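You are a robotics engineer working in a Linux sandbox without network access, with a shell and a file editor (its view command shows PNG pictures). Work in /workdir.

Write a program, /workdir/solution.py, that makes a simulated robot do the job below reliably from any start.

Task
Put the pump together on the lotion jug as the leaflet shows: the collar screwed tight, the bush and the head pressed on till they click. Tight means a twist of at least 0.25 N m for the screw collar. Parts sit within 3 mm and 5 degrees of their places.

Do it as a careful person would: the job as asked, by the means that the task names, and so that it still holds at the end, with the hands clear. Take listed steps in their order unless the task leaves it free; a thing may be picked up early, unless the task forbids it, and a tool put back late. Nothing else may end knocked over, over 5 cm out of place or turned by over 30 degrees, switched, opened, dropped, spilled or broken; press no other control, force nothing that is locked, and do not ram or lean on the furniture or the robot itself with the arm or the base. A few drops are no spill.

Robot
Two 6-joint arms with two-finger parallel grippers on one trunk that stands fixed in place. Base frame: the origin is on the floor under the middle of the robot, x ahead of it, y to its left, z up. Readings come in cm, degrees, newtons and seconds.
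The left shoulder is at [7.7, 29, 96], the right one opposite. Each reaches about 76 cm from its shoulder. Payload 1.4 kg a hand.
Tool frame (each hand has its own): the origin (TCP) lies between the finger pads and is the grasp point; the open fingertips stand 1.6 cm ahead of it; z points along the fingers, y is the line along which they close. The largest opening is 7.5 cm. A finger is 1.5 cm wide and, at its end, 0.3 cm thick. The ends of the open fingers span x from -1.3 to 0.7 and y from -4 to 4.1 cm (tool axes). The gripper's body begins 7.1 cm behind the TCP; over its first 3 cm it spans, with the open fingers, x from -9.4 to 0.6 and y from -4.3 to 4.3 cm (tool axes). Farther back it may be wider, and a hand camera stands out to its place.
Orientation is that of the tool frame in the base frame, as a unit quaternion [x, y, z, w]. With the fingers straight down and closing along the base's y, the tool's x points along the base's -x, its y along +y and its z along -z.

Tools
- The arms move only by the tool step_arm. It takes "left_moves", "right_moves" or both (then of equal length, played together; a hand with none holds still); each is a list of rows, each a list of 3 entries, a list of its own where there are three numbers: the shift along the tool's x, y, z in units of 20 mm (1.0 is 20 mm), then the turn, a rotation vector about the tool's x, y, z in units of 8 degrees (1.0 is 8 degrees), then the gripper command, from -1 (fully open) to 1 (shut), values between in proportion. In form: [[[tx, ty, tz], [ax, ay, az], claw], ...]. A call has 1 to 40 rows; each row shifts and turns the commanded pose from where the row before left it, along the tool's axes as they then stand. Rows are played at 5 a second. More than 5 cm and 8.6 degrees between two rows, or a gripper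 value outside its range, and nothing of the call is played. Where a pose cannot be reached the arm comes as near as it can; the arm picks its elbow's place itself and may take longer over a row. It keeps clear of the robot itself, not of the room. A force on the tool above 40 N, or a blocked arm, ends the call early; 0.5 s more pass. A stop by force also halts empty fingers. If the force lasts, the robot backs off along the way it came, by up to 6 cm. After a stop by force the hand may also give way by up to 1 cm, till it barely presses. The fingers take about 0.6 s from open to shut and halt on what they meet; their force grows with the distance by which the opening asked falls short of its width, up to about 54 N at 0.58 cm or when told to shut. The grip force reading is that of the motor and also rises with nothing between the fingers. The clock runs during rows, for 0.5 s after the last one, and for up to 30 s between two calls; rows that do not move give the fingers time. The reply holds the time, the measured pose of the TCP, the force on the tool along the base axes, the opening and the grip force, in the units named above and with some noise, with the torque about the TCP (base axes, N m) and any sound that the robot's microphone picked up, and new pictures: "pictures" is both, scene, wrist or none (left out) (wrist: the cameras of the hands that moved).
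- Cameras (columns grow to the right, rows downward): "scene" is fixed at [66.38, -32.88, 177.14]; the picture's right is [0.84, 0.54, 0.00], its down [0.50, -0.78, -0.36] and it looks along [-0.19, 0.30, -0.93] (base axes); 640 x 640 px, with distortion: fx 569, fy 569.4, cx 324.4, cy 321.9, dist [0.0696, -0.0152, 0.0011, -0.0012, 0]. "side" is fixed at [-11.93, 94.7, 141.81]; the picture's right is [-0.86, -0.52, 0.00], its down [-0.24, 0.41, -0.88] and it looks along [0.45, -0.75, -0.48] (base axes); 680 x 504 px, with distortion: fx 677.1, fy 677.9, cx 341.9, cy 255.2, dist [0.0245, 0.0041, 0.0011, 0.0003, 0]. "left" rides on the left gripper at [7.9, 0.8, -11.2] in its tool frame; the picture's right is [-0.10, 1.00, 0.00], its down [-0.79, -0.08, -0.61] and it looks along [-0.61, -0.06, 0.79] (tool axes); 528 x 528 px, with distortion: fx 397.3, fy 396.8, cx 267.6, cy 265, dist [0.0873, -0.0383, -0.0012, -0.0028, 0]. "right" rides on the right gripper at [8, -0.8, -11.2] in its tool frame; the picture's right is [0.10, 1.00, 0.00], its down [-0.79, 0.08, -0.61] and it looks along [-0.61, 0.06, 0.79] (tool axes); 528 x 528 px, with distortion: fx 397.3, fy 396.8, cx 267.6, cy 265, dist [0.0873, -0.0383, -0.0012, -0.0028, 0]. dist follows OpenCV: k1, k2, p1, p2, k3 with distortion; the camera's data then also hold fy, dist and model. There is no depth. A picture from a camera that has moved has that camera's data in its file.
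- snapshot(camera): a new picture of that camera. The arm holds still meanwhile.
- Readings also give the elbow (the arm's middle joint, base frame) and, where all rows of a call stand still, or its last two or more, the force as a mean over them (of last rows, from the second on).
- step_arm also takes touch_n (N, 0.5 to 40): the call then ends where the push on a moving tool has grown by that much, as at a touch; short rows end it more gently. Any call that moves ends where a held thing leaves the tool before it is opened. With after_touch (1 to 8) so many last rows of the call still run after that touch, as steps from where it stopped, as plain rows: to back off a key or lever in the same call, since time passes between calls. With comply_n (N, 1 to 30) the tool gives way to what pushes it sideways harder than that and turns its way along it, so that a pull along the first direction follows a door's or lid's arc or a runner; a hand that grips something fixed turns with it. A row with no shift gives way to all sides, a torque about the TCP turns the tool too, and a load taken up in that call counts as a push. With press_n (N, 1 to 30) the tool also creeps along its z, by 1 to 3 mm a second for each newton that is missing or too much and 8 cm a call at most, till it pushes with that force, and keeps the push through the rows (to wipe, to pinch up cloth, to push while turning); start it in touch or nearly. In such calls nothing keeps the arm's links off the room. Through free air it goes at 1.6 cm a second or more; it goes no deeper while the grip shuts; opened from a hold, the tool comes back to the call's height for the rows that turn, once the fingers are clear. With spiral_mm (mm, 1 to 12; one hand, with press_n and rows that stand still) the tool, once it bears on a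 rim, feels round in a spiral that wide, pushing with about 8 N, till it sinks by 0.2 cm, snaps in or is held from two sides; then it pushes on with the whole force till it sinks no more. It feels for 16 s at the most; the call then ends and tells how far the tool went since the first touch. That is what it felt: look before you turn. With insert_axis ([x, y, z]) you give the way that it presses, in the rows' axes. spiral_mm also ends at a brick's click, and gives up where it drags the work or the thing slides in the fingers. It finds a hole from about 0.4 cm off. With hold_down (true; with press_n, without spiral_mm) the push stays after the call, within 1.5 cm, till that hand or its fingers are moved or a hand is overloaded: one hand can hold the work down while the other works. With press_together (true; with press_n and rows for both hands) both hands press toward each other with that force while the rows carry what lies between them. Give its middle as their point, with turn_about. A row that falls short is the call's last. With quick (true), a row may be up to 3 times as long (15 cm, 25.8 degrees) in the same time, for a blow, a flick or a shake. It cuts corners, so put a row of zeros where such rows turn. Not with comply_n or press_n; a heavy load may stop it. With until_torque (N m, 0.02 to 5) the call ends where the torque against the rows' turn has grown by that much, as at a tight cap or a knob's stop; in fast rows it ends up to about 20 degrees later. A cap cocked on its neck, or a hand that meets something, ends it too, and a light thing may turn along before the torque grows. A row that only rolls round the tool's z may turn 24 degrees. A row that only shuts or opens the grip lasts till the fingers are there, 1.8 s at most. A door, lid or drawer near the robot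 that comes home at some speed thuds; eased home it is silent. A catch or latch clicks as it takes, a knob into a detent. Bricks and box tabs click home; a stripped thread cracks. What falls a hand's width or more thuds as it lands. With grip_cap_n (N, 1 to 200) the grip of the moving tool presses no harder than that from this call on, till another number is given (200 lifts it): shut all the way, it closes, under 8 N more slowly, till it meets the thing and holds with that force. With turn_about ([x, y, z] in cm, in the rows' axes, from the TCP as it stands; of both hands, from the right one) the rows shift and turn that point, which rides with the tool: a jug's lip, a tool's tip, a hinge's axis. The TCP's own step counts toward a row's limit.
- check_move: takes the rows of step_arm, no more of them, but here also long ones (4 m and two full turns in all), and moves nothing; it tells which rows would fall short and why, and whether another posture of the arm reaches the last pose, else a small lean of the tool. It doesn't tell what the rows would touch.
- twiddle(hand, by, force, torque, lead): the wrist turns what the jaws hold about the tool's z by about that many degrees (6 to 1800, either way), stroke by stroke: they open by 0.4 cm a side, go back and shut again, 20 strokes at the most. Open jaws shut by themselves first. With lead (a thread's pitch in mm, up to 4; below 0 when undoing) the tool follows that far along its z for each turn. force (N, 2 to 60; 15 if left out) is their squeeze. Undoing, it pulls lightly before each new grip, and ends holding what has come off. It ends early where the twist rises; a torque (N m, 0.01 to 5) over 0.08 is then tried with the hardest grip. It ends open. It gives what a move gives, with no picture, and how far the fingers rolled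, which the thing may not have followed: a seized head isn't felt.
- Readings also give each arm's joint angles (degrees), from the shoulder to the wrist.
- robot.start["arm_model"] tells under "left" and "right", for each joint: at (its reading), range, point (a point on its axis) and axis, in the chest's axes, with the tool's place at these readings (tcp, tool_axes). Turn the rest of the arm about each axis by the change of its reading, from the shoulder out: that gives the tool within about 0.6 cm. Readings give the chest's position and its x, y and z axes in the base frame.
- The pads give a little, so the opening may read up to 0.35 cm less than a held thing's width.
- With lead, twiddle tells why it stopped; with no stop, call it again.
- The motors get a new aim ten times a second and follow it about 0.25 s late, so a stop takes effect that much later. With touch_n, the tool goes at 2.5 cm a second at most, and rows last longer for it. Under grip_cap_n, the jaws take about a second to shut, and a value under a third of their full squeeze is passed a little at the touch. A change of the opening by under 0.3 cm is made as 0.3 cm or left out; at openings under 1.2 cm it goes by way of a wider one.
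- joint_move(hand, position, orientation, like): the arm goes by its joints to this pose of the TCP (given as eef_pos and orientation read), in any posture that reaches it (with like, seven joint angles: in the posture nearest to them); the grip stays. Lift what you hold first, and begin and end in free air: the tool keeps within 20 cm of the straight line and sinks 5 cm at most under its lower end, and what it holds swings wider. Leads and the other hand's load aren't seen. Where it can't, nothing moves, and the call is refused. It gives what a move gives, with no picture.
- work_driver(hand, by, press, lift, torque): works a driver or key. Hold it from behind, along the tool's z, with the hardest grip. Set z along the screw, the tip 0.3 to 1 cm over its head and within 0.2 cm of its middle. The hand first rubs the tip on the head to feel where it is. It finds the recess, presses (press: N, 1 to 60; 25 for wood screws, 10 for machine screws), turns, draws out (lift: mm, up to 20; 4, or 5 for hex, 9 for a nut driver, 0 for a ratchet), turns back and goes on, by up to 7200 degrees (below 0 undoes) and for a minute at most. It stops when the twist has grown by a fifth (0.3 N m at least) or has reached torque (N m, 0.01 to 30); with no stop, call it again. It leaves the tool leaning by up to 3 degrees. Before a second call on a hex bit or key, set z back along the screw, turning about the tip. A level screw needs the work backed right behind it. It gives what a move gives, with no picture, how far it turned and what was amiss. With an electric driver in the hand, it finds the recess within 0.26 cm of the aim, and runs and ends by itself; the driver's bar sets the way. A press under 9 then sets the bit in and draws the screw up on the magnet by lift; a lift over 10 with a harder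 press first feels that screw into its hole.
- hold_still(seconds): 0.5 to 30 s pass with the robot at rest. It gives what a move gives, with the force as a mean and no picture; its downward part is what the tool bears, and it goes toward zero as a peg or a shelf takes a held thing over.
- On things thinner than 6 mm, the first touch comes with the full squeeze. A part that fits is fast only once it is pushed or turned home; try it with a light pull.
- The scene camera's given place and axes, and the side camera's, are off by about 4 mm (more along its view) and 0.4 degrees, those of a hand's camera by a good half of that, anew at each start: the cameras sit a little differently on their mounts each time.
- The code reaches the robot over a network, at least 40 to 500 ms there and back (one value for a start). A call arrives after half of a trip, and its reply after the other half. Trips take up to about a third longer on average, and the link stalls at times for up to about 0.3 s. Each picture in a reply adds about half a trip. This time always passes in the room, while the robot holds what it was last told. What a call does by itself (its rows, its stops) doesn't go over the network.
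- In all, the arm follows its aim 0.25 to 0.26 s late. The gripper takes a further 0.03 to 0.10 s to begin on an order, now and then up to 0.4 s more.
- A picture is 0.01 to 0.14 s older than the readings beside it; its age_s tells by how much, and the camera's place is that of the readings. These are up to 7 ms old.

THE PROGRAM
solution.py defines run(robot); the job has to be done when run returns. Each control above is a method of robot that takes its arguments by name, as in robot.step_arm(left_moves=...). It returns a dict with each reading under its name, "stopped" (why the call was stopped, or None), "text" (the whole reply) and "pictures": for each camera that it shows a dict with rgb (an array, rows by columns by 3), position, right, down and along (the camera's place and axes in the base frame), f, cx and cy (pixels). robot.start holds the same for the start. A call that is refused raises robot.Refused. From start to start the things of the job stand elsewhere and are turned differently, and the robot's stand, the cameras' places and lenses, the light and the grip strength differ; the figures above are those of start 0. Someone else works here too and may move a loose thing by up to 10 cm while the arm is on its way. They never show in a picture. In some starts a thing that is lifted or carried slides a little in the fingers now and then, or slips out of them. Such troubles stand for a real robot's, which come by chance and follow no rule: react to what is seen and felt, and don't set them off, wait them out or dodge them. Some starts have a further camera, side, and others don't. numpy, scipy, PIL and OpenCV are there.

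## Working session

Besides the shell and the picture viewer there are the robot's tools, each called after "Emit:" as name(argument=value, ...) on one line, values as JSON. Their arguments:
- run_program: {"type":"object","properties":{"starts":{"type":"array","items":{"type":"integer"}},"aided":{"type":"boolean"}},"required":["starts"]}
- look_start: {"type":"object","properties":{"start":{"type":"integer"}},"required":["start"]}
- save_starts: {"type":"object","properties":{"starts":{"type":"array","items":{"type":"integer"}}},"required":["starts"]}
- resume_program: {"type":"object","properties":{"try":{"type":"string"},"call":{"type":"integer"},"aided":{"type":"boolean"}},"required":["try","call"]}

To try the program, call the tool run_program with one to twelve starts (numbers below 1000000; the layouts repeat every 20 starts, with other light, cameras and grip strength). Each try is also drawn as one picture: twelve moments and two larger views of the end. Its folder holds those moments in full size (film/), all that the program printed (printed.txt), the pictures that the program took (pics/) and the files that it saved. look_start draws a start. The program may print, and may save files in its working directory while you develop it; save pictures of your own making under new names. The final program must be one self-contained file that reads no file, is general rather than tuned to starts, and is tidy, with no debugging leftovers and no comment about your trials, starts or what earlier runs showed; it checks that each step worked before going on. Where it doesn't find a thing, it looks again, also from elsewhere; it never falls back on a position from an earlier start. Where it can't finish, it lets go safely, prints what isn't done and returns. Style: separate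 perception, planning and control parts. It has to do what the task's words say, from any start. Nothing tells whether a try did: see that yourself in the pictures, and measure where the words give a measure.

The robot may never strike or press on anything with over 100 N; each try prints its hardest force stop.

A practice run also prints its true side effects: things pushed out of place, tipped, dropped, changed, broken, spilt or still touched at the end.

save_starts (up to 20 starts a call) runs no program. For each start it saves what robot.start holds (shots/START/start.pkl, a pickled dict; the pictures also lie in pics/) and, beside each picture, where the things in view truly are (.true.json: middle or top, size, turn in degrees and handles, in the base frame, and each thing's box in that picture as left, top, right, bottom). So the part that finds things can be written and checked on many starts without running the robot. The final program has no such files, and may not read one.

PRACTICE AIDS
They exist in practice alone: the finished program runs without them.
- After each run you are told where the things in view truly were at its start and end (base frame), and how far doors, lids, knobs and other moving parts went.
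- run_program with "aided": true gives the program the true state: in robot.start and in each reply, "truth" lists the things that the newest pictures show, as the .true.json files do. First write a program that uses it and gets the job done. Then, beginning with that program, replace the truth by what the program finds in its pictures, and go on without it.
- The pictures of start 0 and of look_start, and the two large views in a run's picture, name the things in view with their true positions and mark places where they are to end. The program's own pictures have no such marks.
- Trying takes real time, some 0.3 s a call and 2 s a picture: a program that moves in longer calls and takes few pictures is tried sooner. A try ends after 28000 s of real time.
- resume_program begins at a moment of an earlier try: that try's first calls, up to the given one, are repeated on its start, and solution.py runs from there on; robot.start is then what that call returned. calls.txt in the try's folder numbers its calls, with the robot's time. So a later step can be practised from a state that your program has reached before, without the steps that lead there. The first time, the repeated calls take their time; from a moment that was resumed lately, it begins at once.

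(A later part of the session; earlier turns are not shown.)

View /workdir/pics/v.png

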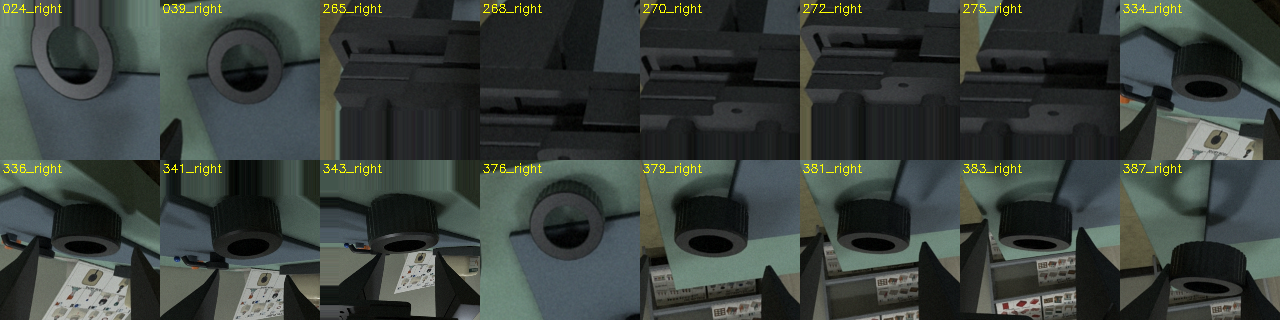

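Emit:
run_program(starts=[439,459,479,499,531,551,523,538,522,532,526,529])

```text
start 439: the program ran to its end; ended at 1074 s after 477 calls; force stops 0; side effects: none; picture: runs/052_start439/film.png
truly, at the start (base frame, cm): neck gasket middle [44.4, 7.6, 75.7], turned -99.0 degrees; pump barrel middle [60.7, 5.0, 76.5], turned -43.0 degrees; steel ball middle [65.7, 24.8, 74.7], turned 11.0 degrees; pump spring middle [49.3, 12.7, 77.0], turned -65.0 degrees; pump piston middle [44.3, 19.8, 78.3], turned 106.0 degrees; blue ball middle [41.7, -49.2, 75.4], turned 26.0 degrees; lock clip middle [49.3, -46.1, 75.8], turned -100.0 degrees; guide bush middle [63.5, -28.7, 75.7], turned -14.0 degrees; screw collar middle [45.7, -31.4, 75.9], turned 84.0 degrees; pump head middle [60.1, -50.7, 76.2], turned -127.0 degrees; parts board middle [51.8, -41.0, 75.0], turned -89.0 degrees
truly, at the end (base frame, cm): neck gasket middle [52.5, -13.0, 86.7], turned -157.0 degrees; pump barrel middle [52.5, -12.9, 82.1], turned -22.0 degrees; pump spring middle [52.5, -12.9, 83.4], turned -91.0 degrees; pump piston middle [52.5, -12.9, 89.1], turned 62.0 degrees; blue ball middle [52.6, -13.0, 91.8], turned 127.0 degrees; lock clip middle [53.3, -13.0, 90.2], turned -94.0 degrees; guide bush middle [52.5, -12.9, 88.3], turned 3.0 degrees; screw collar middle [52.5, -13.0, 86.3], turned -87.0 degrees; pump head middle [50.7, -12.8, 92.6], turned -93.0 degrees; parts board middle [51.8, -41.0, 75.0], turned -89.0 degrees
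steel ball: the fingers have not come round the steel ball

start 459: the program ran to its end; ended at 1039 s after 481 calls; force stops 0; side effects: none; picture: runs/052_start459/film.png
truly, at the start (base frame, cm): neck gasket middle [44.4, 7.6, 75.7], turned -99.0 degrees; pump barrel middle [60.7, 5.0, 76.5], turned -43.0 degrees; steel ball middle [65.7, 24.8, 74.7], turned 11.0 degrees; pump spring middle [49.3, 12.7, 77.0], turned -65.0 degrees; pump piston middle [44.3, 19.8, 78.3], turned 106.0 degrees; blue ball middle [41.7, -49.2, 75.4], turned 26.0 degrees; lock clip middle [49.3, -46.1, 75.8], turned -100.0 degrees; guide bush middle [63.5, -28.7, 75.7], turned -14.0 degrees; screw collar middle [45.7, -31.4, 75.9], turned 84.0 degrees; pump head middle [60.1, -50.7, 76.2], turned -127.0 degrees; parts board middle [51.8, -41.0, 75.0], turned -89.0 degrees
truly, at the end (base frame, cm): pump barrel middle [52.5, -13.0, 82.1], turned -21.0 degrees; pump spring middle [52.5, -13.1, 83.4], turned -89.0 degrees; pump piston middle [52.5, -13.0, 89.1], turned 61.0 degrees; blue ball middle [52.4, -13.1, 91.8], turned 88.0 degrees; lock clip middle [53.3, -13.1, 90.2], turned -96.0 degrees; guide bush middle [52.5, -13.0, 88.3], turned 3.0 degrees; screw collar middle [52.5, -13.0, 86.3], turned -86.0 degrees; pump head middle [50.7, -12.9, 92.6], turned -94.0 degrees; parts board middle [51.8, -41.0, 75.0], turned -89.0 degrees
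steel ball: the fingers have not come round the steel ball

start 479: the program ran to its end; ended at 1044 s after 467 calls; force stops 0; side effects: none; picture: runs/052_start479/film.png
truly, at the start (base frame, cm): neck gasket middle [44.4, 7.6, 75.7], turned -99.0 degrees; pump barrel middle [60.7, 5.0, 76.5], turned -43.0 degrees; steel ball middle [65.7, 24.8, 74.7], turned 11.0 degrees; pump spring middle [49.3, 12.7, 77.0], turned -65.0 degrees; pump piston middle [44.3, 19.8, 78.3], turned 106.0 degrees; blue ball middle [41.7, -49.2, 75.4], turned 26.0 degrees; lock clip middle [49.3, -46.1, 75.8], turned -100.0 degrees; guide bush middle [63.5, -28.7, 75.7], turned -14.0 degrees; screw collar middle [45.7, -31.4, 75.9], turned 84.0 degrees; pump head middle [60.1, -50.7, 76.2], turned -127.0 degrees; parts board middle [51.8, -41.0, 75.0], turned -89.0 degrees
truly, at the end (base frame, cm): neck gasket middle [52.5, -13.0, 86.7], turned -161.0 degrees; pump barrel middle [52.5, -12.9, 82.1], turned -15.0 degrees; pump spring middle [52.5, -13.0, 83.4], turned -92.0 degrees; pump piston middle [52.5, -12.9, 89.1], turned 63.0 degrees; blue ball middle [52.5, -13.0, 91.8], turned 114.0 degrees; lock clip middle [53.3, -13.0, 90.2], turned -94.0 degrees; guide bush middle [52.5, -12.9, 88.3], turned -5.0 degrees; screw collar middle [52.5, -13.0, 86.3], turned -87.0 degrees; pump head middle [50.6, -12.8, 92.6], turned -93.0 degrees; parts board middle [51.8, -41.0, 75.0], turned -89.0 degrees; lotion jug middle [52.5, -13.0, 80.9], turned -93.0 degrees

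start 499: the program ran to its end; ended at 1017 s after 507 calls; force stops 0; side effects: none; picture: runs/052_start499/film.png
truly, at the start (base frame, cm): neck gasket middle [44.4, 7.6, 75.7], turned -99.0 degrees; pump barrel middle [60.7, 5.0, 76.5], turned -43.0 degrees; steel ball middle [65.7, 24.8, 74.7], turned 11.0 degrees; pump spring middle [49.3, 12.7, 77.0], turned -65.0 degrees; pump piston middle [44.3, 19.8, 78.3], turned 106.0 degrees; blue ball middle [41.7, -49.2, 75.4], turned 26.0 degrees; lock clip middle [49.3, -46.1, 75.8], turned -100.0 degrees; guide bush middle [63.5, -28.7, 75.7], turned -14.0 degrees; screw collar middle [45.7, -31.4, 75.9], turned 84.0 degrees; pump head middle [60.1, -50.7, 76.2], turned -127.0 degrees; parts board middle [51.8, -41.0, 75.0], turned -89.0 degrees
truly, at the end (base frame, cm): neck gasket middle [52.5, -12.9, 86.7], turned -153.0 degrees; pump barrel middle [52.5, -13.0, 82.1], turned 5.0 degrees; pump spring middle [52.4, -12.9, 83.4], turned -91.0 degrees; pump piston middle [52.5, -12.9, 89.1], turned 63.0 degrees; blue ball middle [52.4, -12.9, 91.8], turned 79.0 degrees; lock clip middle [53.2, -13.0, 90.2], turned -95.0 degrees; guide bush middle [52.5, -13.0, 88.3], turned 7.0 degrees; screw collar middle [52.5, -13.0, 86.3], turned -92.0 degrees; pump head middle [50.7, -12.9, 92.6], turned -93.0 degrees; parts board middle [51.8, -41.0, 75.0], turned -89.0 degrees; lotion jug middle [52.5, -13.0, 80.9], turned -93.0 degrees
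barrel: stopped in row 7 (left hand): the held thing left the tool; the commanded pose is now the measured one

start 531: the program ran to its end; ended at 1390 s after 536 calls; force stops 0; side effects: none; picture: runs/052_start531/film.png
truly, at the start (base frame, cm): neck gasket middle [47.3, 19.1, 75.7], turned -85.0 degrees; pump barrel middle [64.9, 14.9, 76.4], turned -143.0 degrees; steel ball middle [53.7, 12.7, 74.7], turned 162.0 degrees; pump spring middle [37.5, 32.3, 75.2], turned -74.0 degrees; pump piston middle [43.7, 32.2, 78.3], turned 109.0 degrees; blue ball middle [62.8, -39.5, 75.4], turned 171.0 degrees; lock clip middle [66.5, -34.4, 75.3], turned -7.0 degrees; guide bush middle [41.8, -17.9, 75.3], turned -86.0 degrees; screw collar middle [38.5, -39.6, 75.7], turned -4.0 degrees; pump head middle [53.1, -37.2, 76.2], turned 19.0 degrees; lotion jug middle [52.5, -3.0, 80.9], turned -90.0 degrees; jug holder middle [52.5, -3.0, 75.5], turned -90.0 degrees; parts board middle [52.5, -32.0, 75.0], turned -90.0 degrees; parts board middle [53.7, 26.6, 76.1], turned -85.0 degrees
truly, at the end (base frame, cm): neck gasket middle [52.5, -2.9, 86.7], turned -35.0 degrees; pump barrel middle [52.5, -2.9, 82.1], turned 13.0 degrees; steel ball middle [52.5, -2.9, 81.2], turned -155.0 degrees; pump spring middle [52.4, -3.0, 83.4], turned 64.0 degrees; pump piston middle [52.5, -2.9, 89.1], turned 96.0 degrees; blue ball middle [52.4, -2.9, 91.8], turned -165.0 degrees; lock clip middle [53.2, -2.9, 90.2], turned -92.0 degrees; guide bush middle [52.5, -2.9, 88.3], turned -143.0 degrees; screw collar middle [52.5, -3.0, 86.3], turned 155.0 degrees; pump head middle [50.6, -2.8, 92.6], turned -93.0 degrees; parts board middle [52.5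, -32.0, 75.0], turned -90.0 degrees; parts board middle [53.7, 26.6, 76.1], turned -85.0 degrees
bush: the bush does not lie as it seemed to
bush: the bush does not lie as it seemed to
clip: the clip does not lie as it seemed to

start 551: the program ran to its end; ended at 1148 s after 507 calls; force stops 0; side effects: none; picture: runs/052_start551/film.png
truly, at the start (base frame, cm): neck gasket middle [47.3, 19.1, 75.7], turned -85.0 degrees; pump barrel middle [64.9, 14.8, 76.4], turned -143.0 degrees; steel ball middle [53.7, 12.7, 74.7], turned 162.0 degrees; pump spring middle [37.5, 32.3, 75.2], turned -74.0 degrees; pump piston middle [43.8, 32.2, 78.3], turned 109.0 degrees; blue ball middle [62.8, -39.5, 75.4], turned 171.0 degrees; lock clip middle [66.5, -34.5, 75.3], turned -7.0 degrees; guide bush middle [41.8, -17.9, 75.3], turned -86.0 degrees; screw collar middle [38.5, -39.6, 75.7], turned -5.0 degrees; pump head middle [53.1, -37.2, 76.2], turned 19.0 degrees; parts board middle [52.5, -32.0, 75.0], turned -90.0 degrees; parts board middle [53.7, 26.6, 76.1], turned -85.0 degrees
truly, at the end (base frame, cm): neck gasket middle [52.5, -2.9, 86.7], turned -43.0 degrees; pump barrel middle [52.5, -2.9, 82.1], turned 13.0 degrees; steel ball middle [52.5, -2.9, 81.2], turned -172.0 degrees; pump spring middle [52.5, -2.9, 83.4], turned -9.0 degrees; pump piston middle [52.5, -2.9, 89.1], turned 97.0 degrees; lock clip middle [53.2, -2.9, 90.2], turned -93.0 degrees; guide bush middle [52.5, -2.9, 88.3], turned -142.0 degrees; screw collar middle [52.5, -2.9, 86.3], turned 158.0 degrees; pump head middle [50.6, -2.8, 92.6], turned -92.0 degrees; parts board middle [52.5, -32.0, 75.0], turned -90.0 degrees; parts board middle [53.7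, 26.6, 76.1], turned -85.0 degrees
clip: the clip does not lie as it seemed to

start 523: the program ran to its end; ended at 1100 s after 463 calls; force stops 0; side effects: none; picture: runs/052_start523/film.png
truly, at the start (base frame, cm): neck gasket middle [38.2, 20.4, 75.7], turned -91.0 degrees; pump barrel middle [69.6, 33.0, 75.7], turned 173.0 degrees; steel ball middle [57.3, 38.2, 75.5], turned -23.0 degrees; pump spring middle [34.1, 31.2, 77.0], turned -97.0 degrees; pump piston middle [49.0, 37.6, 78.3], turned 34.0 degrees; blue ball middle [53.8, -35.6, 75.4], turned -73.0 degrees; lock clip middle [39.3, -39.7, 75.8], turned -52.0 degrees; guide bush middle [52.7, -18.2, 74.9], turned 100.0 degrees; screw collar middle [42.9, -26.7, 75.9], turned 25.0 degrees; pump head middle [50.1, -43.2, 76.2], turned -46.0 degrees; parts board middle [45.3, 27.3, 76.1], turned -91.0 degrees; lotion jug middle [47.5, -3.0, 80.9], turned -90.0 degrees; parts board middle [46.1, -34.3, 75.0], turned -88.0 degrees; jug holder middle [47.5, -3.0, 75.5], turned -90.0 degrees
truly, at the end (base frame, cm): neck gasket middle [47.5, -3.0, 86.7], turned -46.0 degrees; pump barrel middle [47.5, -3.0, 82.1], turned 88.0 degrees; steel ball middle [47.5, -3.0, 81.2], turned -105.0 degrees; pump spring middle [47.5, -3.0, 83.4], turned -96.0 degrees; pump piston middle [47.5, -3.0, 89.1], turned -23.0 degrees; blue ball middle [47.5, -3.1, 91.8], turned -31.0 degrees; lock clip middle [48.3, -3.1, 90.2], turned -94.0 degrees; guide bush middle [47.5, -3.0, 88.3], turned 92.0 degrees; screw collar middle [47.5, -3.0, 86.3], turned -134.0 degrees; pump head middle [45.7, -2.9, 92.6], turned -93.0 degrees; parts board middle [46.1, -34.3, 75.0], turned -88.0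 degrees; parts board middle [45.3, 27.3, 76.1], turned -91.0 degrees

start 538: the program ran to its end; ended at 1035 s after 497 calls; force stops 0; side effects: none; picture: runs/052_start538/film.png
truly, at the start (base frame, cm): neck gasket middle [45.4, 5.2, 75.7], turned -93.0 degrees; pump barrel middle [50.9, 29.3, 75.8], turned -53.0 degrees; steel ball middle [62.4, 20.5, 75.5], turned 137.0 degrees; pump spring middle [54.1, 12.7, 77.0], turned 165.0 degrees; pump piston middle [42.4, 19.1, 78.3], turned -91.0 degrees; blue ball middle [52.1, -39.2, 75.4], turned -5.0 degrees; lock clip middle [64.4, -49.0, 75.6], turned 111.0 degrees; guide bush middle [41.8, -31.3, 75.7], turned 89.0 degrees; screw collar middle [49.6, -30.8, 75.9], turned 12.0 degrees; pump head middle [46.5, -42.3, 76.2], turned 153.0 degrees; lotion jug middle [52.5, -13.0, 80.9], turned -90.0 degrees; jug holder middle [52.5, -13.0, 75.5], turned -90.0 degrees; parts board middle [50.2, -40.8, 75.0], turned -85.0 degrees
truly, at the end (base frame, cm): neck gasket middle [52.5, -13.0, 86.7], turned -163.0 degrees; pump barrel middle [52.5, -13.0, 82.1], turned 153.0 degrees; steel ball middle [52.5, -13.0, 81.2], turned -169.0 degrees; pump spring middle [52.6, -13.1, 83.4], turned 142.0 degrees; pump piston middle [52.6, -13.0, 89.1], turned -123.0 degrees; blue ball middle [52.6, -13.0, 91.8], turned -174.0 degrees; lock clip middle [53.3, -13.0, 90.2], turned -92.0 degrees; guide bush middle [52.5, -13.0, 88.3], turned 119.0 degrees; screw collar middle [52.5, -13.0, 86.3], turned -157.0 degrees; pump head middle [50.7, -13.0, 92.6], turned -91.0 degrees; parts board middle [50.3, -40.8, 75.0], turned -85.0 degrees
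clip: stopped in row 3 (right hand): the arm was blocked (forearm on something outside); the commanded pose is now the measured one
clip: the clip does not lie as it seemed to

start 522: the program ran to its end; ended at 1040 s after 517 calls; force stops 0; side effects: none; picture: runs/052_start522/film.png
truly, at the start (base frame, cm): neck gasket middle [28.4, 20.1, 75.7], turned -94.0 degrees; pump barrel middle [49.9, 37.2, 76.4], turned 31.0 degrees; steel ball middle [31.1, 30.6, 75.5], turned -147.0 degrees; pump spring middle [48.3, 28.7, 77.0], turned 16.0 degrees; pump piston middle [37.7, 27.1, 78.3], turned -4.0 degrees; blue ball middle [32.8, -26.8, 75.4], turned 0.0 degrees; lock clip middle [35.5, -32.3, 75.8], turned 159.0 degrees; guide bush middle [36.9, -11.2, 75.6], turned 178.0 degrees; screw collar middle [29.3, -18.8, 75.9], turned 73.0 degrees; pump head middle [44.2, -31.2, 76.2], turned 54.0 degrees; lotion jug middle [37.5, 2.0, 80.9], turned -90.0 degrees; jug holder middle [37.5, 2.0, 75.5], turned -90.0 degrees; parts board middle [37.4, -26.0, 75.0], turned -97.0 degrees; parts board middle [35.9, 26.6, 76.1], turned -94.0 degrees
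truly, at the end (base frame, cm): neck gasket middle [37.5, 2.0, 86.7], turned -48.0 degrees; pump barrel middle [37.5, 1.9, 82.1], turned -25.0 degrees; steel ball middle [37.5, 1.9, 81.2], turned -151.0 degrees; pump piston middle [37.5, 2.0, 89.1], turned -49.0 degrees; blue ball middle [37.5, 1.9, 91.8], turned 35.0 degrees; lock clip middle [38.2, 1.9, 90.2], turned -94.0 degrees; guide bush middle [37.5, 1.9, 88.3], turned 124.0 degrees; screw collar middle [37.5, 2.0, 86.3], turned -48.0 degrees; pump head middle [35.7, 2.0, 92.6], turned -92.0 degrees; parts board middle [35.9, 26.6, 76.1], turned -94.0 degrees; parts board middle [37.4, -26.0, 75.0], turned -97.0 degrees
bush: the bush does not lie as it seemed to

start 532: the program ran to its end; ended at 1112 s after 541 calls; force stops 0; side effects: none; picture: runs/052_start532/film.png
truly, at the start (base frame, cm): neck gasket middle [41.2, 11.5, 75.7], turned -96.0 degrees; pump barrel middle [48.2, 20.6, 76.5], turned 64.0 degrees; steel ball middle [50.0, 14.4, 75.5], turned -95.0 degrees; pump spring middle [62.6, 2.4, 75.2], turned -108.0 degrees; pump piston middle [61.4, 28.0, 78.3], turned 124.0 degrees; blue ball middle [35.8, -43.7, 75.4], turned -63.0 degrees; lock clip middle [52.1, -33.4, 75.8], turned 80.0 degrees; guide bush middle [36.0, -26.5, 75.7], turned -35.0 degrees; screw collar middle [47.6, -24.6, 75.9], turned -170.0 degrees; pump head middle [45.3, -42.2, 76.2], turned 156.0 degrees; lotion jug middle [47.5, -8.0, 80.9], turned -90.0 degrees; jug holder middle [47.5, -8.0, 75.5], turned -90.0 degrees; parts board middle [45.8, -36.5, 75.0], turned -93.0 degrees; parts board middle [48.9, 17.8, 76.1], turned -96.0 degrees
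truly, at the end (base frame, cm): neck gasket middle [47.5, -7.9, 86.7], turned -147.0 degrees; pump barrel middle [47.5, -8.0, 82.1], turned 59.0 degrees; steel ball middle [47.5, -8.0, 81.2], turned -48.0 degrees; pump spring middle [47.5, -7.9, 83.4], turned 62.0 degrees; pump piston middle [47.5, -8.0, 89.1], turned 81.0 degrees; blue ball middle [47.5, -8.0, 91.8], turned -34.0 degrees; lock clip middle [48.2, -8.0, 90.2], turned -94.0 degrees; guide bush middle [47.5, -8.0, 88.3], turned -22.0 degrees; screw collar middle [47.5, -8.0, 86.3], turned 20.0 degrees; pump head middle [45.7, -7.9, 92.6], turned -93.0 degrees; parts board middle [45.8, -36.5, 75.0], turned -93.0 degrees; parts board middle [48.8, 17.8, 76.1], turned -96.0 degrees
barrel: the barrel met something on its way down
spring: the spring cannot be made out
clip: the clip does not sit right

start 526: the program ran to its end; ended at 1000 s after 493 calls; force stops 0; side effects: none; picture: runs/052_start526/film.png
truly, at the start (base frame, cm): neck gasket middle [36.0, 24.0, 75.7], turned -97.0 degrees; pump barrel middle [44.1, 28.6, 76.5], turned 105.0 degrees; steel ball middle [54.5, 27.8, 75.5], turned 71.0 degrees; pump spring middle [36.0, 29.4, 77.0], turned -79.0 degrees; pump piston middle [52.3, 18.9, 78.3], turned -106.0 degrees; blue ball middle [37.2, -40.6, 75.4], turned -159.0 degrees; lock clip middle [46.2, -31.6, 75.8], turned 147.0 degrees; guide bush middle [40.6, -20.0, 75.3], turned 119.0 degrees; screw collar middle [50.0, -19.8, 75.8], turned -69.0 degrees; pump head middle [54.7, -28.1, 76.2], turned -88.0 degrees; parts board middle [43.8, 30.1, 76.1], turned -97.0 degrees; parts board middle [48.3, -33.3, 75.0], turned -86.0 degrees
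truly, at the end (base frame, cm): neck gasket middle [42.5, -3.0, 86.7], turned -30.0 degrees; pump barrel middle [42.5, -3.0, 82.1], turned 17.0 degrees; steel ball middle [42.5, -3.0, 81.2], turned -18.0 degrees; pump spring middle [42.4, -3.0, 83.4], turned -121.0 degrees; pump piston middle [42.5, -3.0, 89.1], turned -140.0 degrees; blue ball middle [42.6, -3.0, 91.8], turned -134.0 degrees; lock clip middle [43.3, -3.1, 90.2], turned -93.0 degrees; guide bush middle [42.5, -3.0, 88.3], turned 155.0 degrees; screw collar middle [42.5, -3.0, 86.3], turned 58.0 degrees; pump head middle [40.7, -2.9, 92.6], turned -93.0 degrees; parts board middle [43.8, 30.1, 76.1], turned -97.0 degrees; parts board middle [48.3, -33.3, 75.0], turned -86.0 degrees
bush: the bush does not lie as it seemed to
clip: the clip does not sit right

start 529: the program ran to its end; ended at 1049 s after 461 calls; force stops 0; side effects: none; picture: runs/052_start529/film.png
truly, at the start (base frame, cm): neck gasket middle [38.5, 21.2, 75.7], turned -88.0 degrees; pump barrel middle [47.4, 25.2, 76.5], turned 97.0 degrees; steel ball middle [58.1, 14.9, 74.7], turned -51.0 degrees; pump spring middle [57.3, 22.4, 77.0], turned -113.0 degrees; pump piston middle [55.7, 32.3, 78.3], turned 180.0 degrees; blue ball middle [43.3, -38.1, 75.4], turned -124.0 degrees; lock clip middle [49.8, -32.3, 75.8], turned 170.0 degrees; guide bush middle [60.8, -20.3, 75.7], turned -108.0 degrees; screw collar middle [42.7, -23.1, 75.9], turned 149.0 degrees; pump head middle [50.1, -39.4, 76.2], turned -113.0 degrees; parts board middle [45.3, 28.4, 76.1], turned -88.0 degrees; parts board middle [47.2, -29.0, 75.0], turned -96.0 degrees
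truly, at the end (base frame, cm): neck gasket middle [47.4, -3.0, 86.7], turned -45.0 degrees; pump barrel middle [47.5, -2.9, 82.1], turned 40.0 degrees; pump spring middle [47.5, -2.8, 83.4], turned -145.0 degrees; pump piston middle [47.5, -2.9, 89.1], turned 134.0 degrees; blue ball middle [47.5, -2.9, 91.8], turned -80.0 degrees; lock clip middle [48.3, -2.9, 90.2], turned -93.0 degrees; guide bush middle [47.5, -2.9, 88.3], turned -91.0 degrees; screw collar middle [47.5, -3.0, 86.3], turned -21.0 degrees; pump head middle [45.7, -2.8, 92.6], turned -93.0 degrees; parts board middle [45.3, 28.4, 76.1], turned -88.0 degrees; parts board middle [47.2, -29.0, 75.0], turned -96.0 degrees
```

```bash
cd /workdir; F='s/(left|right) board [^,]*,?//g; s/(leaflet|holder|jug|spring|piston|gasket|barrel|head|bush|collar|blue ball)[?!]? [0-9][^,]*,?//g'; for s in 439 459 479 499; do echo == $s; awk '/\] steel ball On/{p=1} /\] spring /{p=0} p' runs/052_start$s/log.txt | grep -v "CHECKP\|look" | cut -c1-130 | head -22; done; echo == 538; awk '/\] clip On/{p=1} p' runs/052_start538/log.txt | grep -v CHECKP | sed -E "$F" | cut -c1-170 | head -24
```

```text
== 439
[88] steel ball OnJug l 6.6 90/18>-40/50 h7.9 w1.4
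[92]   sighted 0.03 0.00 leeway 0.01 0.00
[94]   sighted 0.03 0.00 leeway 0.01 0.00
[96]   sighted 0.17 0.00 leeway 0.01 0.00
[99] grasp error [-0.26  0.3  -0.34  1.07  0.43  0.22] [0.02 0.37 1.54]
[99] SETBACK steel ball the fingers have not come round the steel ball
[102] steel ball OnJug l 7.2 90/18>-40/50 h7.9 w1.4
[104]   sighted 1.37 0.00 leeway 0.01 0.01
[106]   sighted 1.37 0.00 leeway 0.01 0.01
[108]   sighted 1.35 0.00 leeway 0.00 0.01
[110] grasp error [-0.08 -0.04 -0.05  0.13  0.2  -0.08] [0.39 0.1  1.32]
[111] opening 1.30 1.40
[113] steel ball OnJug l 0.5 ->-40/50 h7.9 w1.4
[121] miss [ 0.08 -0.05  0.  ] turn 0.00 height 0.21
[125] rests steel ball height 0.00 miss [0. 0. 0.] turn 0.00
== 459
[100] steel ball OnJug l 6.7 90/18>-40/50 h7.9 w1.4
[104]   sighted 0.02 0.00 leeway 0.00 -0.00
[106]   sighted 0.02 0.00 leeway 0.01 -0.00
[108]   sighted 0.10 0.00 leeway 0.01 -0.00
[110] grasp error [-0.19  0.25 -0.42  0.86  0.44  0.33] [0.08 0.32 1.64]
[110] SETBACK steel ball the fingers have not come round the steel ball
[113] steel ball OnJug l 7.2 100/18>-40/50 h7.9 w1.4
[116]   sighted 0.27 0.00 leeway -0.05 0.01
[118]   sighted 0.26 0.00 leeway -0.05 0.01
[120]   sighted 0.17 0.00 leeway -0.00 0.01
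[122] grasp error [-0.07 -0.23 -0.05 -0.36 -0.01 -0.3 ] [0.58 0.13 1.31]
[123] opening 1.30 1.40
[125] steel ball OnJug l 0.5 ->-40/50 h7.9 w1.4
[133] miss [0.11 0.04 0.  ] turn 0.00 height -0.42
[137] rests steel ball height 0.00 miss [0. 0. 0.] turn 0.00
== 479
[91] steel ball OnJug l 6.6 90/18>-40/50 h7.9 w1.4
[95]   sighted 0.06 0.00 leeway 0.01 -0.00
[97]   sighted 0.07 0.00 leeway 0.02 -0.00
[99]   sighted 0.33 0.00 leeway 0.02 -0.00
[101] grasp error [-0.06  0.12  0.09  0.5   0.24  0.19] [0.22 0.04 1.2 ]
[102] opening 1.31 1.40
[104] steel ball OnJug l 0.6 ->-40/50 h7.9 w1.4
[112] miss [-0.03  0.08  0.  ] turn 0.00 height 0.10
[116] rests steel ball height -0.00 miss [0. 0. 0.] turn 0.00
== 499
[113] steel ball OnJug l 6.4 90/18>-40/50 h7.9 w1.4
[117]   sighted 0.03 0.00 leeway 0.02 0.01
[119]   sighted 0.02 0.00 leeway 0.01 0.01
[121]   sighted 0.02 0.00 leeway 0.01 0.01
[121] grasp error [-0.01  0.01  0.07  0.02  0.12  0.2 ] [ 0.33 -0.01  1.24]
[122] opening 1.29 1.40
[124] steel ball OnJug l 0.5 ->-40/50 h7.9 w1.4
[132] miss [ 0.02 -0.06  0.  ] turn 0.00 height 0.08
[136] rests steel ball height -0.00 miss [0. 0. 0.] turn 0.00
== 538
[380] clip OnTable r 4.7 -8/40>51/40 h0.0 w2.6
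[384]   look right    clip 0.89/12/255
[384]   sighted 0.16 2.35 leeway 0.30 0.30
[386]   look right   clip 0.75/1/179
[386]   sighted 0.18 2.42 leeway 0.30 0.30
[388]   look right   clip 0.66/2/182
[388]   sighted 0.19 2.51 leeway 0.30 0.30
[390] grasp error [-0.17  0.08 -0.2  -0.09  0.08  0.  ] [0.58 0.08 1.3 ]
[391] opening 2.47 2.56
[393]   look right   clip 0.81/2/174
[393] clip OnTable r 3.4 ->51/38 h0.0 w2.6
[395]   look right      clip 0.87/11/174, 
[397]   look right     clip 0.83/1/174
[401]   look right       clip? 0.46/13/253, clip? 0.45/11/257, 
[401] clip OnJug r 2.7 -87/51>12/30 h0.1 w2.6
[404] STOPPED stopped in row 3 (right hand): the arm was blocked (forearm on something outside); the commanded pose is now the measured one
[404] SOUND pop
[404] SETBACK clip stopped in row 3 (right hand): the arm was blocked (forearm on something outside); the commanded pose is now the measured one
[410]   look right           
[412]   look right          
[414]   look left        
[415]   look right          
[415] press error [ 0.09 -0.09  0.28]
[421] SOUND snap
```

```bash
cd /workdir; grep -l "forearm\|arm was blocked" runs/*/printed.txt | while read f; do echo $f $(grep -h "arm was blocked" $f | cut -c1-120 | sort | uniq -c); done | tail -20; grep -h "forearm" runs/052_start538/replies.txt | cut -c1-1100
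```

```text
runs/052_start538/printed.txt 1 clip: stopped in row 3 (right hand): the arm was blocked (forearm on something outside); the commanded pose is now the m
[403] step_arm {'right_moves': 40, 'pictures': 'none'} time: 852.4 | left_eef_pos: [27.81, 44.23, 100.0] | left_orientation: [-0.133, 0.988, -0.007, 0.077] | left_force: [0.2, 0.1, 0.0] | left_ft_torque: [0.02, -0.07, 0.05] | left_grip_width: 2.39 | left_grasp_force: 0.0 | left_joint angles: [-33.1, -0.4, 0.0, 99.5, 73.1, 85.5, -17.4] | left_elbow: [7.5, 31.01, 122.39] | right_eef_pos: [42.57, -27.3, 83.15] | right_orientation: [0.561, 0.707, -0.368, 0.224] | right_force: [-4.0, -2.0, 2.9] | right_ft_torque: [0.03, 0.16, 0.02] | right_grip_width: 4.06 | right_grasp_force: 0.0 | right_joint angles: [17.9, 48.3, 0.0, 79.2, 80.1, 134.7, 106.3] | right_elbow: [26.7, -23.29, 113.61] | right joints allow a turn about the tool's z of: [10.0, -230.0] | the right forearm leant on something, up to 11 N | chest position: [-0.04, -0.0, 96.01] | chest axes: [[1.0, 0.0, 0.0004], [0.0, 1.0, 0.0], [-0.0004, 0.0, 1.0]]
[404] step_arm {'right_moves': 3, 'pictures': 'none'} time: 853.5 | left_eef_pos: [27.8, 44.22, 100.0] | left_orientation: [-0.133, 0.988, -0.006, 0.077] | left_force: [-1.1, -0.5, 0.7] | left_mean force: [-0.14, 0.0, -0.59] | left_ft_torque: [0.02, 0.02, -0.03] | left_grip_width: 2.39 | left_grasp_force: 0.1 | left_joint angles: [-33.1, -0.4, 0.0, 99.5, 73.2, 85.5, -17.4] | left_elbow: [7.5, 31.01, 122.39] | right_eef_pos: [42.69, -27.42, 82.45] | right_orientation: [0.561, 0.706, -0.371, 0.222] | right_force: [-4.2, -1.6, 0.7] | right_mean force: [-5.03, -2.62, 7.89] | right_ft_torque: [-0.01, -0.01, 0.01] | right_grip_width: 4.06 | right_grasp_force: 0.0 | right_joint angles: [17.8, 49.6, 0.0, 78.8, 79.6, 134.9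, 106.4] | right_elbow: [27.1, -23.3, 113.09] | right joints allow a turn about the tool's z of: [10.0, -230.0] | the right forearm leant on something, up to 31 N | chest position: [-0.03, -0.0, 96.01] | chest axes: [[1.0, 0.0, 0.0002], [0.0, 1.0, 0.0], [-0.0002, 0.0, 1.0]] | heard: pop | stops so far: 1 | stopped in row 3 (right hand): the arm was blocked (forearm on someth
[405] step_arm {'left_moves': 3, 'pictures': 'none'} time: 854.7 | left_eef_pos: [27.88, 44.19, 99.91] | left_orientation: [-0.132, 0.988, -0.007, 0.075] | left_force: [-2.9, -1.4, -1.2] | left_mean force: [-1.31, -0.29, -0.03] | left_ft_torque: [0.02, 0.03, -0.02] | left_grip_width: 2.39 | left_grasp_force: 0.0 | left_joint angles: [-32.9, -0.1, 0.0, 99.5, 73.2, 85.5, -17.4] | left_elbow: [7.61, 31.11, 122.38] | right_eef_pos: [42.67, -27.42, 82.48] | right_orientation: [0.56, 0.706, -0.372, 0.222] | right_force: [-4.5, -2.4, 2.4] | right_mean force: [-3.75, -1.88, 2.23] | right_ft_torque: [0.02, 0.01, -0.02] | right_grip_width: 4.06 | right_grasp_force: 0.1 | right_joint angles: [17.8, 49.6, 0.0, 78.7, 79.7, 134.9, 106.4] | right_elbow: [26.98, -23.3, 113.1] | left joints allow a turn about the tool's z of: [100.0, -140.0] | the right forearm leant on something, up to 6 N | chest position: [-0.03, -0.0, 96.01] | chest axes: [[1.0, 0.0, 0.0002], [0.0, 1.0, 0.0], [-0.0002, 0.0, 1.0]] | stops so far: 1
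[406] step_arm {'right_moves': 3, 'pictures': 'none'} time: 855.9 | left_eef_pos: [27.89, 44.19, 99.92] | left_orientation: [-0.132, 0.988, -0.007, 0.075] | left_force: [-1.6, -1.8, -0.7] | left_mean force: [-1.77, -0.74, -1.0] | left_ft_torque: [-0.02, 0.01, -0.02] | left_grip_width: 2.39 | left_grasp_force: 0.0 | left_joint angles: [-32.9, -0.1, 0.0, 99.5, 73.2, 85.5, -17.4] | left_elbow: [7.61, 31.11, 122.38] | right_eef_pos: [42.65, -27.43, 82.49] | right_orientation: [0.56, 0.706, -0.372, 0.222] | right_force: [-3.3, -1.7, 1.2] | right_mean force: [-4.19, -1.99, 1.87] | right_ft_torque: [-0.01, 0.04, 0.01] | right_grip_width: 4.06 | right_grasp_force: 0.0 | right_joint angles: [17.8, 49.6, 0.0, 78.7, 79.8, 134.9, 106.4] | right_elbow: [27.1, -23.3, 113.1] | right joints allow a turn about the tool's z of: [10.0, -230.0] | the right forearm leant on something, up to 7 N | chest position: [-0.03, -0.0, 96.01] | chest axes: [[1.0, 0.0, 0.0002], [0.0, 1.0, 0.0], [-0.0002, 0.0, 1.0]] | stops so far: 1
[407] step_arm {'right_moves': 3, 'pictures': 'none'} time: 857.3 | left_eef_pos: [27.89, 44.19, 99.92] | left_orientation: [-0.132, 0.988, -0.007, 0.076] | left_force: [-1.2, -0.2, -0.6] | left_mean force: [-1.73, -1.12, -0.84] | left_ft_torque: [0.01, 0.0, -0.02] | left_grip_width: 2.39 | left_grasp_force: 0.0 | left_joint angles: [-32.9, -0.1, 0.0, 99.5, 73.2, 85.5, -17.4] | left_elbow: [7.61, 31.11, 122.38] | right_eef_pos: [42.6, -27.42, 82.61] | right_orientation: [0.558, 0.707, -0.375, 0.22] | right_force: [-2.9, -1.1, 3.4] | right_mean force: [-3.49, -1.65, 2.54] | right_ft_torque: [-0.01, 0.03, 0.01] | right_grip_width: 3.41 | right_grasp_force: 0.0 | right_joint angles: [17.8, 49.8, 0.0, 78.2, 80.6, 134.9, 106.4] | right_elbow: [27.09, -23.2, 113.01] | right joints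 allow a turn about the tool's z of: [10.0, -230.0] | the right forearm leant on something, up to 8 N | chest position: [-0.03, -0.0, 96.01] | chest axes: [[1.0, 0.0, 0.0003], [0.0, 1.0, 0.0], [-0.0003, 0.0, 1.0]] | stops so far: 1
[408] step_arm {'right_moves': 26, 'pictures': 'none'} time: 863.2 | left_eef_pos: [27.91, 44.2, 99.93] | left_orientation: [-0.132, 0.988, -0.007, 0.076] | left_force: [-1.4, -0.1, -1.2] | left_mean force: [-1.53, -0.35, -0.25] | left_ft_torque: [-0.02, 0.02, 0.01] | left_grip_width: 2.39 | left_grasp_force: 0.1 | left_joint angles: [-32.9, -0.1, 0.0, 99.4, 73.2, 85.5, -17.4] | left_elbow: [7.69, 31.09, 122.4] | right_eef_pos: [50.3, -14.18, 95.22] | right_orientation: [-0.203, 0.96, 0.023, 0.19] | right_force: [4.8, 1.2, 0.5] | right_mean force: [3.22, 0.96, 0.58] | right_ft_torque: [-0.04, 0.05, -0.05] | right_grip_width: 3.41 | right_grasp_force: 0.1 | right_joint angles: [20.2, 34.3, 0.0, 66.5, 57.1, 90.6, -3.8] | right_elbow: [21.82, -24.19, 117.81] | right joints allow a turn about the tool's z of: [120.0, -110.0] | the right forearm leant on something, up to 8 N | chest position: [-0.01, -0.0, 96.01] | chest axes: [[1.0, 0.0, 0.0], [0.0, 1.0, 0.0], [0.0, 0.0, 1.0]] | stops so far: 1
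[430] step_arm {'right_moves': 33, 'pictures': 'none'} time: 906.4 | left_eef_pos: [27.72, 44.25, 99.94] | left_orientation: [-0.136, 0.988, -0.002, 0.077] | left_force: [0.5, 1.0, 0.2] | left_mean force: [0.9, 0.92, 0.38] | left_ft_torque: [0.01, -0.02, 0.03] | left_grip_width: 2.39 | left_grasp_force: 0.1 | left_joint angles: [-33.0, -0.6, 0.0, 99.9, 72.9, 86.0, -17.1] | left_elbow: [7.39, 30.9, 122.41] | right_eef_pos: [42.76, -27.48, 80.92] | right_orientation: [0.563, 0.705, -0.369, 0.225] | right_force: [-5.3, -2.1, 3.2] | right_mean force: [-3.28, -1.48, 3.9] | right_ft_torque: [-0.01, 0.02, 0.03] | right_grip_width: 4.1 | right_grasp_force: 0.0 | right_joint angles: [17.7, 50.9, 0.0, 80.1, 76.6, 135.0, 106.5] | right_elbow: [27.41, -23.2, 112.61] | right joints allow a turn about the tool's z of: [10.0, -230.0] | the right forearm leant on something, up to 18 N | chest position: [-0.04, -0.0, 96.01] | chest axes: [[1.0, 0.0, 0.0004], [0.0, 1.0, 0.0], [-0.0004, 0.0, 1.0]] | stops so far: 1
[432] step_arm {'left_moves': 3, 'pictures': 'none'} time: 907.9 | left_eef_pos: [27.71, 44.21, 99.89] | left_orientation: [-0.136, 0.988, -0.003, 0.076] | left_force: [0.6, 0.9, 1.0] | left_mean force: [1.2, 0.66, 0.74] | left_ft_torque: [-0.05, -0.02, 0.02] | left_grip_width: 2.39 | left_grasp_force: 0.2 | left_joint angles: [-33.0, -0.6, 0.0, 100.0, 72.9, 85.9, -17.1] | left_elbow: [7.39, 30.9, 122.41] | right_eef_pos: [42.75, -27.48, 80.8] | right_orientation: [0.562, 0.705, -0.369, 0.225] | right_force: [-3.9, -2.0, 4.0] | right_mean force: [-3.6, -1.95, 3.07] | right_ft_torque: [0.04, 0.06, 0.01] | right_grip_width: 4.1 | right_grasp_force: 0.1 | right_joint angles: [17.8, 51.2, 0.0, 80.0, 76.6, 135.0, 106.6] | right_elbow: [27.49, -23.1, 112.62] | left joints allow a turn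 about the tool's z of: [100.0, -140.0] | the right forearm leant on something, up to 10 N | chest position: [-0.03, -0.0, 96.01] | chest axes: [[1.0, 0.0, 0.0003], [0.0, 1.0, 0.0], [-0.0003, 0.0, 1.0]] | stops so far: 1
[433] step_arm {'right_moves': 3, 'pictures': 'none'} time: 909.1 | left_eef_pos: [27.71, 44.19, 99.89] | left_orientation: [-0.136, 0.988, -0.003, 0.076] | left_force: [1.6, 0.5, 1.5] | left_mean force: [0.87, 0.74, 1.41] | left_ft_torque: [-0.01, 0.06, 0.0] | left_grip_width: 2.39 | left_grasp_force: 0.0 | left_joint angles: [-33.0, -0.6, 0.0, 100.0, 72.9, 85.9, -17.1] | left_elbow: [7.39, 30.9, 122.41] | right_eef_pos: [42.7, -27.4, 80.79] | right_orientation: [0.561, 0.706, -0.369, 0.226] | right_force: [-1.9, -1.0, 3.0] | right_mean force: [-0.88, -0.72, 2.96] | right_ft_torque: [-0.01, 0.03, 0.03] | right_grip_width: 4.1 | right_grasp_force: 0.0 | right_joint angles: [17.9, 51.1, 0.0, 80.1, 76.6, 135.0, 106.6] | right_elbow: [27.49, -23.1, 112.62] | right joints allow a turn about the tool's z of: [10.0, -230.0] | the right forearm leant on something, up to 8 N | chest position: [-0.03, -0.0, 96.01] | chest axes: [[1.0, 0.0, 0.0002], [0.0, 1.0, 0.0], [-0.0002, 0.0, 1.0]] | stops so far: 1
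[434] step_arm {'right_moves': 3, 'pictures': 'none'} time: 910.3 | left_eef_pos: [27.71, 44.19, 99.89] | left_orientation: [-0.136, 0.988, -0.003, 0.076] | left_force: [0.4, 0.2, 1.6] | left_mean force: [1.07, 0.78, 0.87] | left_ft_torque: [-0.01, 0.01, -0.01] | left_grip_width: 2.39 | left_grasp_force: 0.1 | left_joint angles: [-33.0, -0.6, 0.0, 100.0, 72.9, 85.9, -17.1] | left_elbow: [7.39, 30.9, 122.41] | right_eef_pos: [42.69, -27.4, 80.78] | right_orientation: [0.561, 0.706, -0.37, 0.225] | right_force: [-1.2, -0.7, 3.2] | right_mean force: [-0.98, -0.75, 2.61] | right_ft_torque: [-0.04, 0.05, 0.02] | right_grip_width: 4.1 | right_grasp_force: 0.1 | right_joint angles: [17.9, 51.1, 0.0, 80.1, 76.6, 135.0, 106.6] | right_elbow: [27.49, -23.1, 112.62] | right joints allow a turn about the tool's z of: [10.0, -230.0] | the right forearm leant on something, up to 6 N | chest position: [-0.03, -0.0, 96.01] | chest axes: [[1.0, 0.0, 0.0002], [0.0, 1.0, 0.0], [-0.0002, 0.0, 1.0]] | stops so far: 1
[435] step_arm {'right_moves': 18, 'pictures': 'none'} time: 914.6 | left_eef_pos: [27.7, 44.18, 99.87] | left_orientation: [-0.136, 0.988, -0.004, 0.075] | left_force: [-0.3, 1.3, 0.7] | left_mean force: [0.61, 0.63, 0.43] | left_ft_torque: [-0.01, 0.02, -0.01] | left_grip_width: 2.39 | left_grasp_force: 0.1 | left_joint angles: [-33.0, -0.6, 0.0, 100.0, 72.9, 85.9, -17.1] | left_elbow: [7.39, 30.9, 122.41] | right_eef_pos: [40.43, -28.85, 80.25] | right_orientation: [0.487, 0.796, -0.26, 0.25] | right_force: [-1.3, 1.0, 1.6] | right_mean force: [-0.55, 0.62, 0.93] | right_ft_torque: [-0.05, -0.01, -0.06] | right_grip_width: 4.1 | right_grasp_force: 0.0 | right_joint angles: [15.3, 31.3, 0.0, 111.2, 40.3, 132.2, 79.3] | right_elbow: [21.1, -25.9, 118.58] | right joints allow a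 turn about the tool's z of: [30.0, -210.0] | the right forearm leant on something, up to 6 N | chest position: [-0.01, -0.0, 96.01] | chest axes: [[1.0, 0.0, 0.0], [0.0, 1.0, 0.0], [0.0, 0.0, 1.0]] | stops so far: 1
```

```bash
cd /workdir; for f in runs/*/replies.txt; do n=$(grep -ac "leant" $f); if [ $n -gt 0 ]; then echo "$f $n: $(grep -a leant $f | sed -E 's/^(\[[0-9]+\]).*\| (the [^|]*leant[^|]*)\|.*/\1 \2/' | head -3 | tr '\n' ';' | cut -c1-230)"; fi; done; ls runs/*/replies.txt | wc -l; cat runs/0{44,45,47,49,50,52}*/replies.txt | tr '|' '\n' | sed -E 's/-?[0-9]+(\.[0-9]+)?/N/g' | grep -av "^\[N\]" | cut -c1-110 | sort | uniq -c | sort -rn | tail -n +21 | head -30
```

```text
runs/045_start338/replies.txt 5: [457] the right forearm leant on something, up to 8 N ;[459] the right forearm leant on something, up to 9 N ;[460] the right forearm leant on something, up to 9 N ;
runs/052_start538/replies.txt 11: [403] the right forearm leant on something, up to 11 N ;[404] the right forearm leant on something, up to 31 N ;[405] the right forearm leant on something, up to 6 N ;
179
  13951  right joints allow a turn about the tool's z of: [N, N] 
   9049  left joints allow a turn about the tool's z of: [N, N] 
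    338  chest axes: [[N, N, N], [N, N, N], [N, N, N]] 
    139  heard: snap
     64  stops so far: N
     55  stopped in row N (right hand): the torque grew by the amount asked; the commanded pose is now the measured on
     53  stopped in row N (right hand): the force on the tool changed by as much as was asked; the commanded pose now 
     16  the right forearm leant on something, up to N N 
     16  stopped in row N (left hand): the torque grew by the amount asked; the commanded pose is now the measured one
      6  stopped in row N (left hand): the held thing left the tool; the commanded pose is now the measured one
      2  stopped in row N (right hand): the held thing left the tool; the commanded pose is now the measured one
      2  stopped in row N (left hand): the force on the tool changed by as much as was asked; the commanded pose now l
      2  left hand out of reach, approached as far as the arm can: row N (row N: joint N at its end (N is at the shoul
      2  heard: thud 
      2  heard: snap 
      1  stops so far: N 
      1  stopped in row N (right hand): the arm was blocked (forearm on something outside); the commanded pose is now 
      1  left hand out of reach, approached as far as the arm can: row N (row N: the arm can't take that pose from thi
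      1  heard: pop 
```

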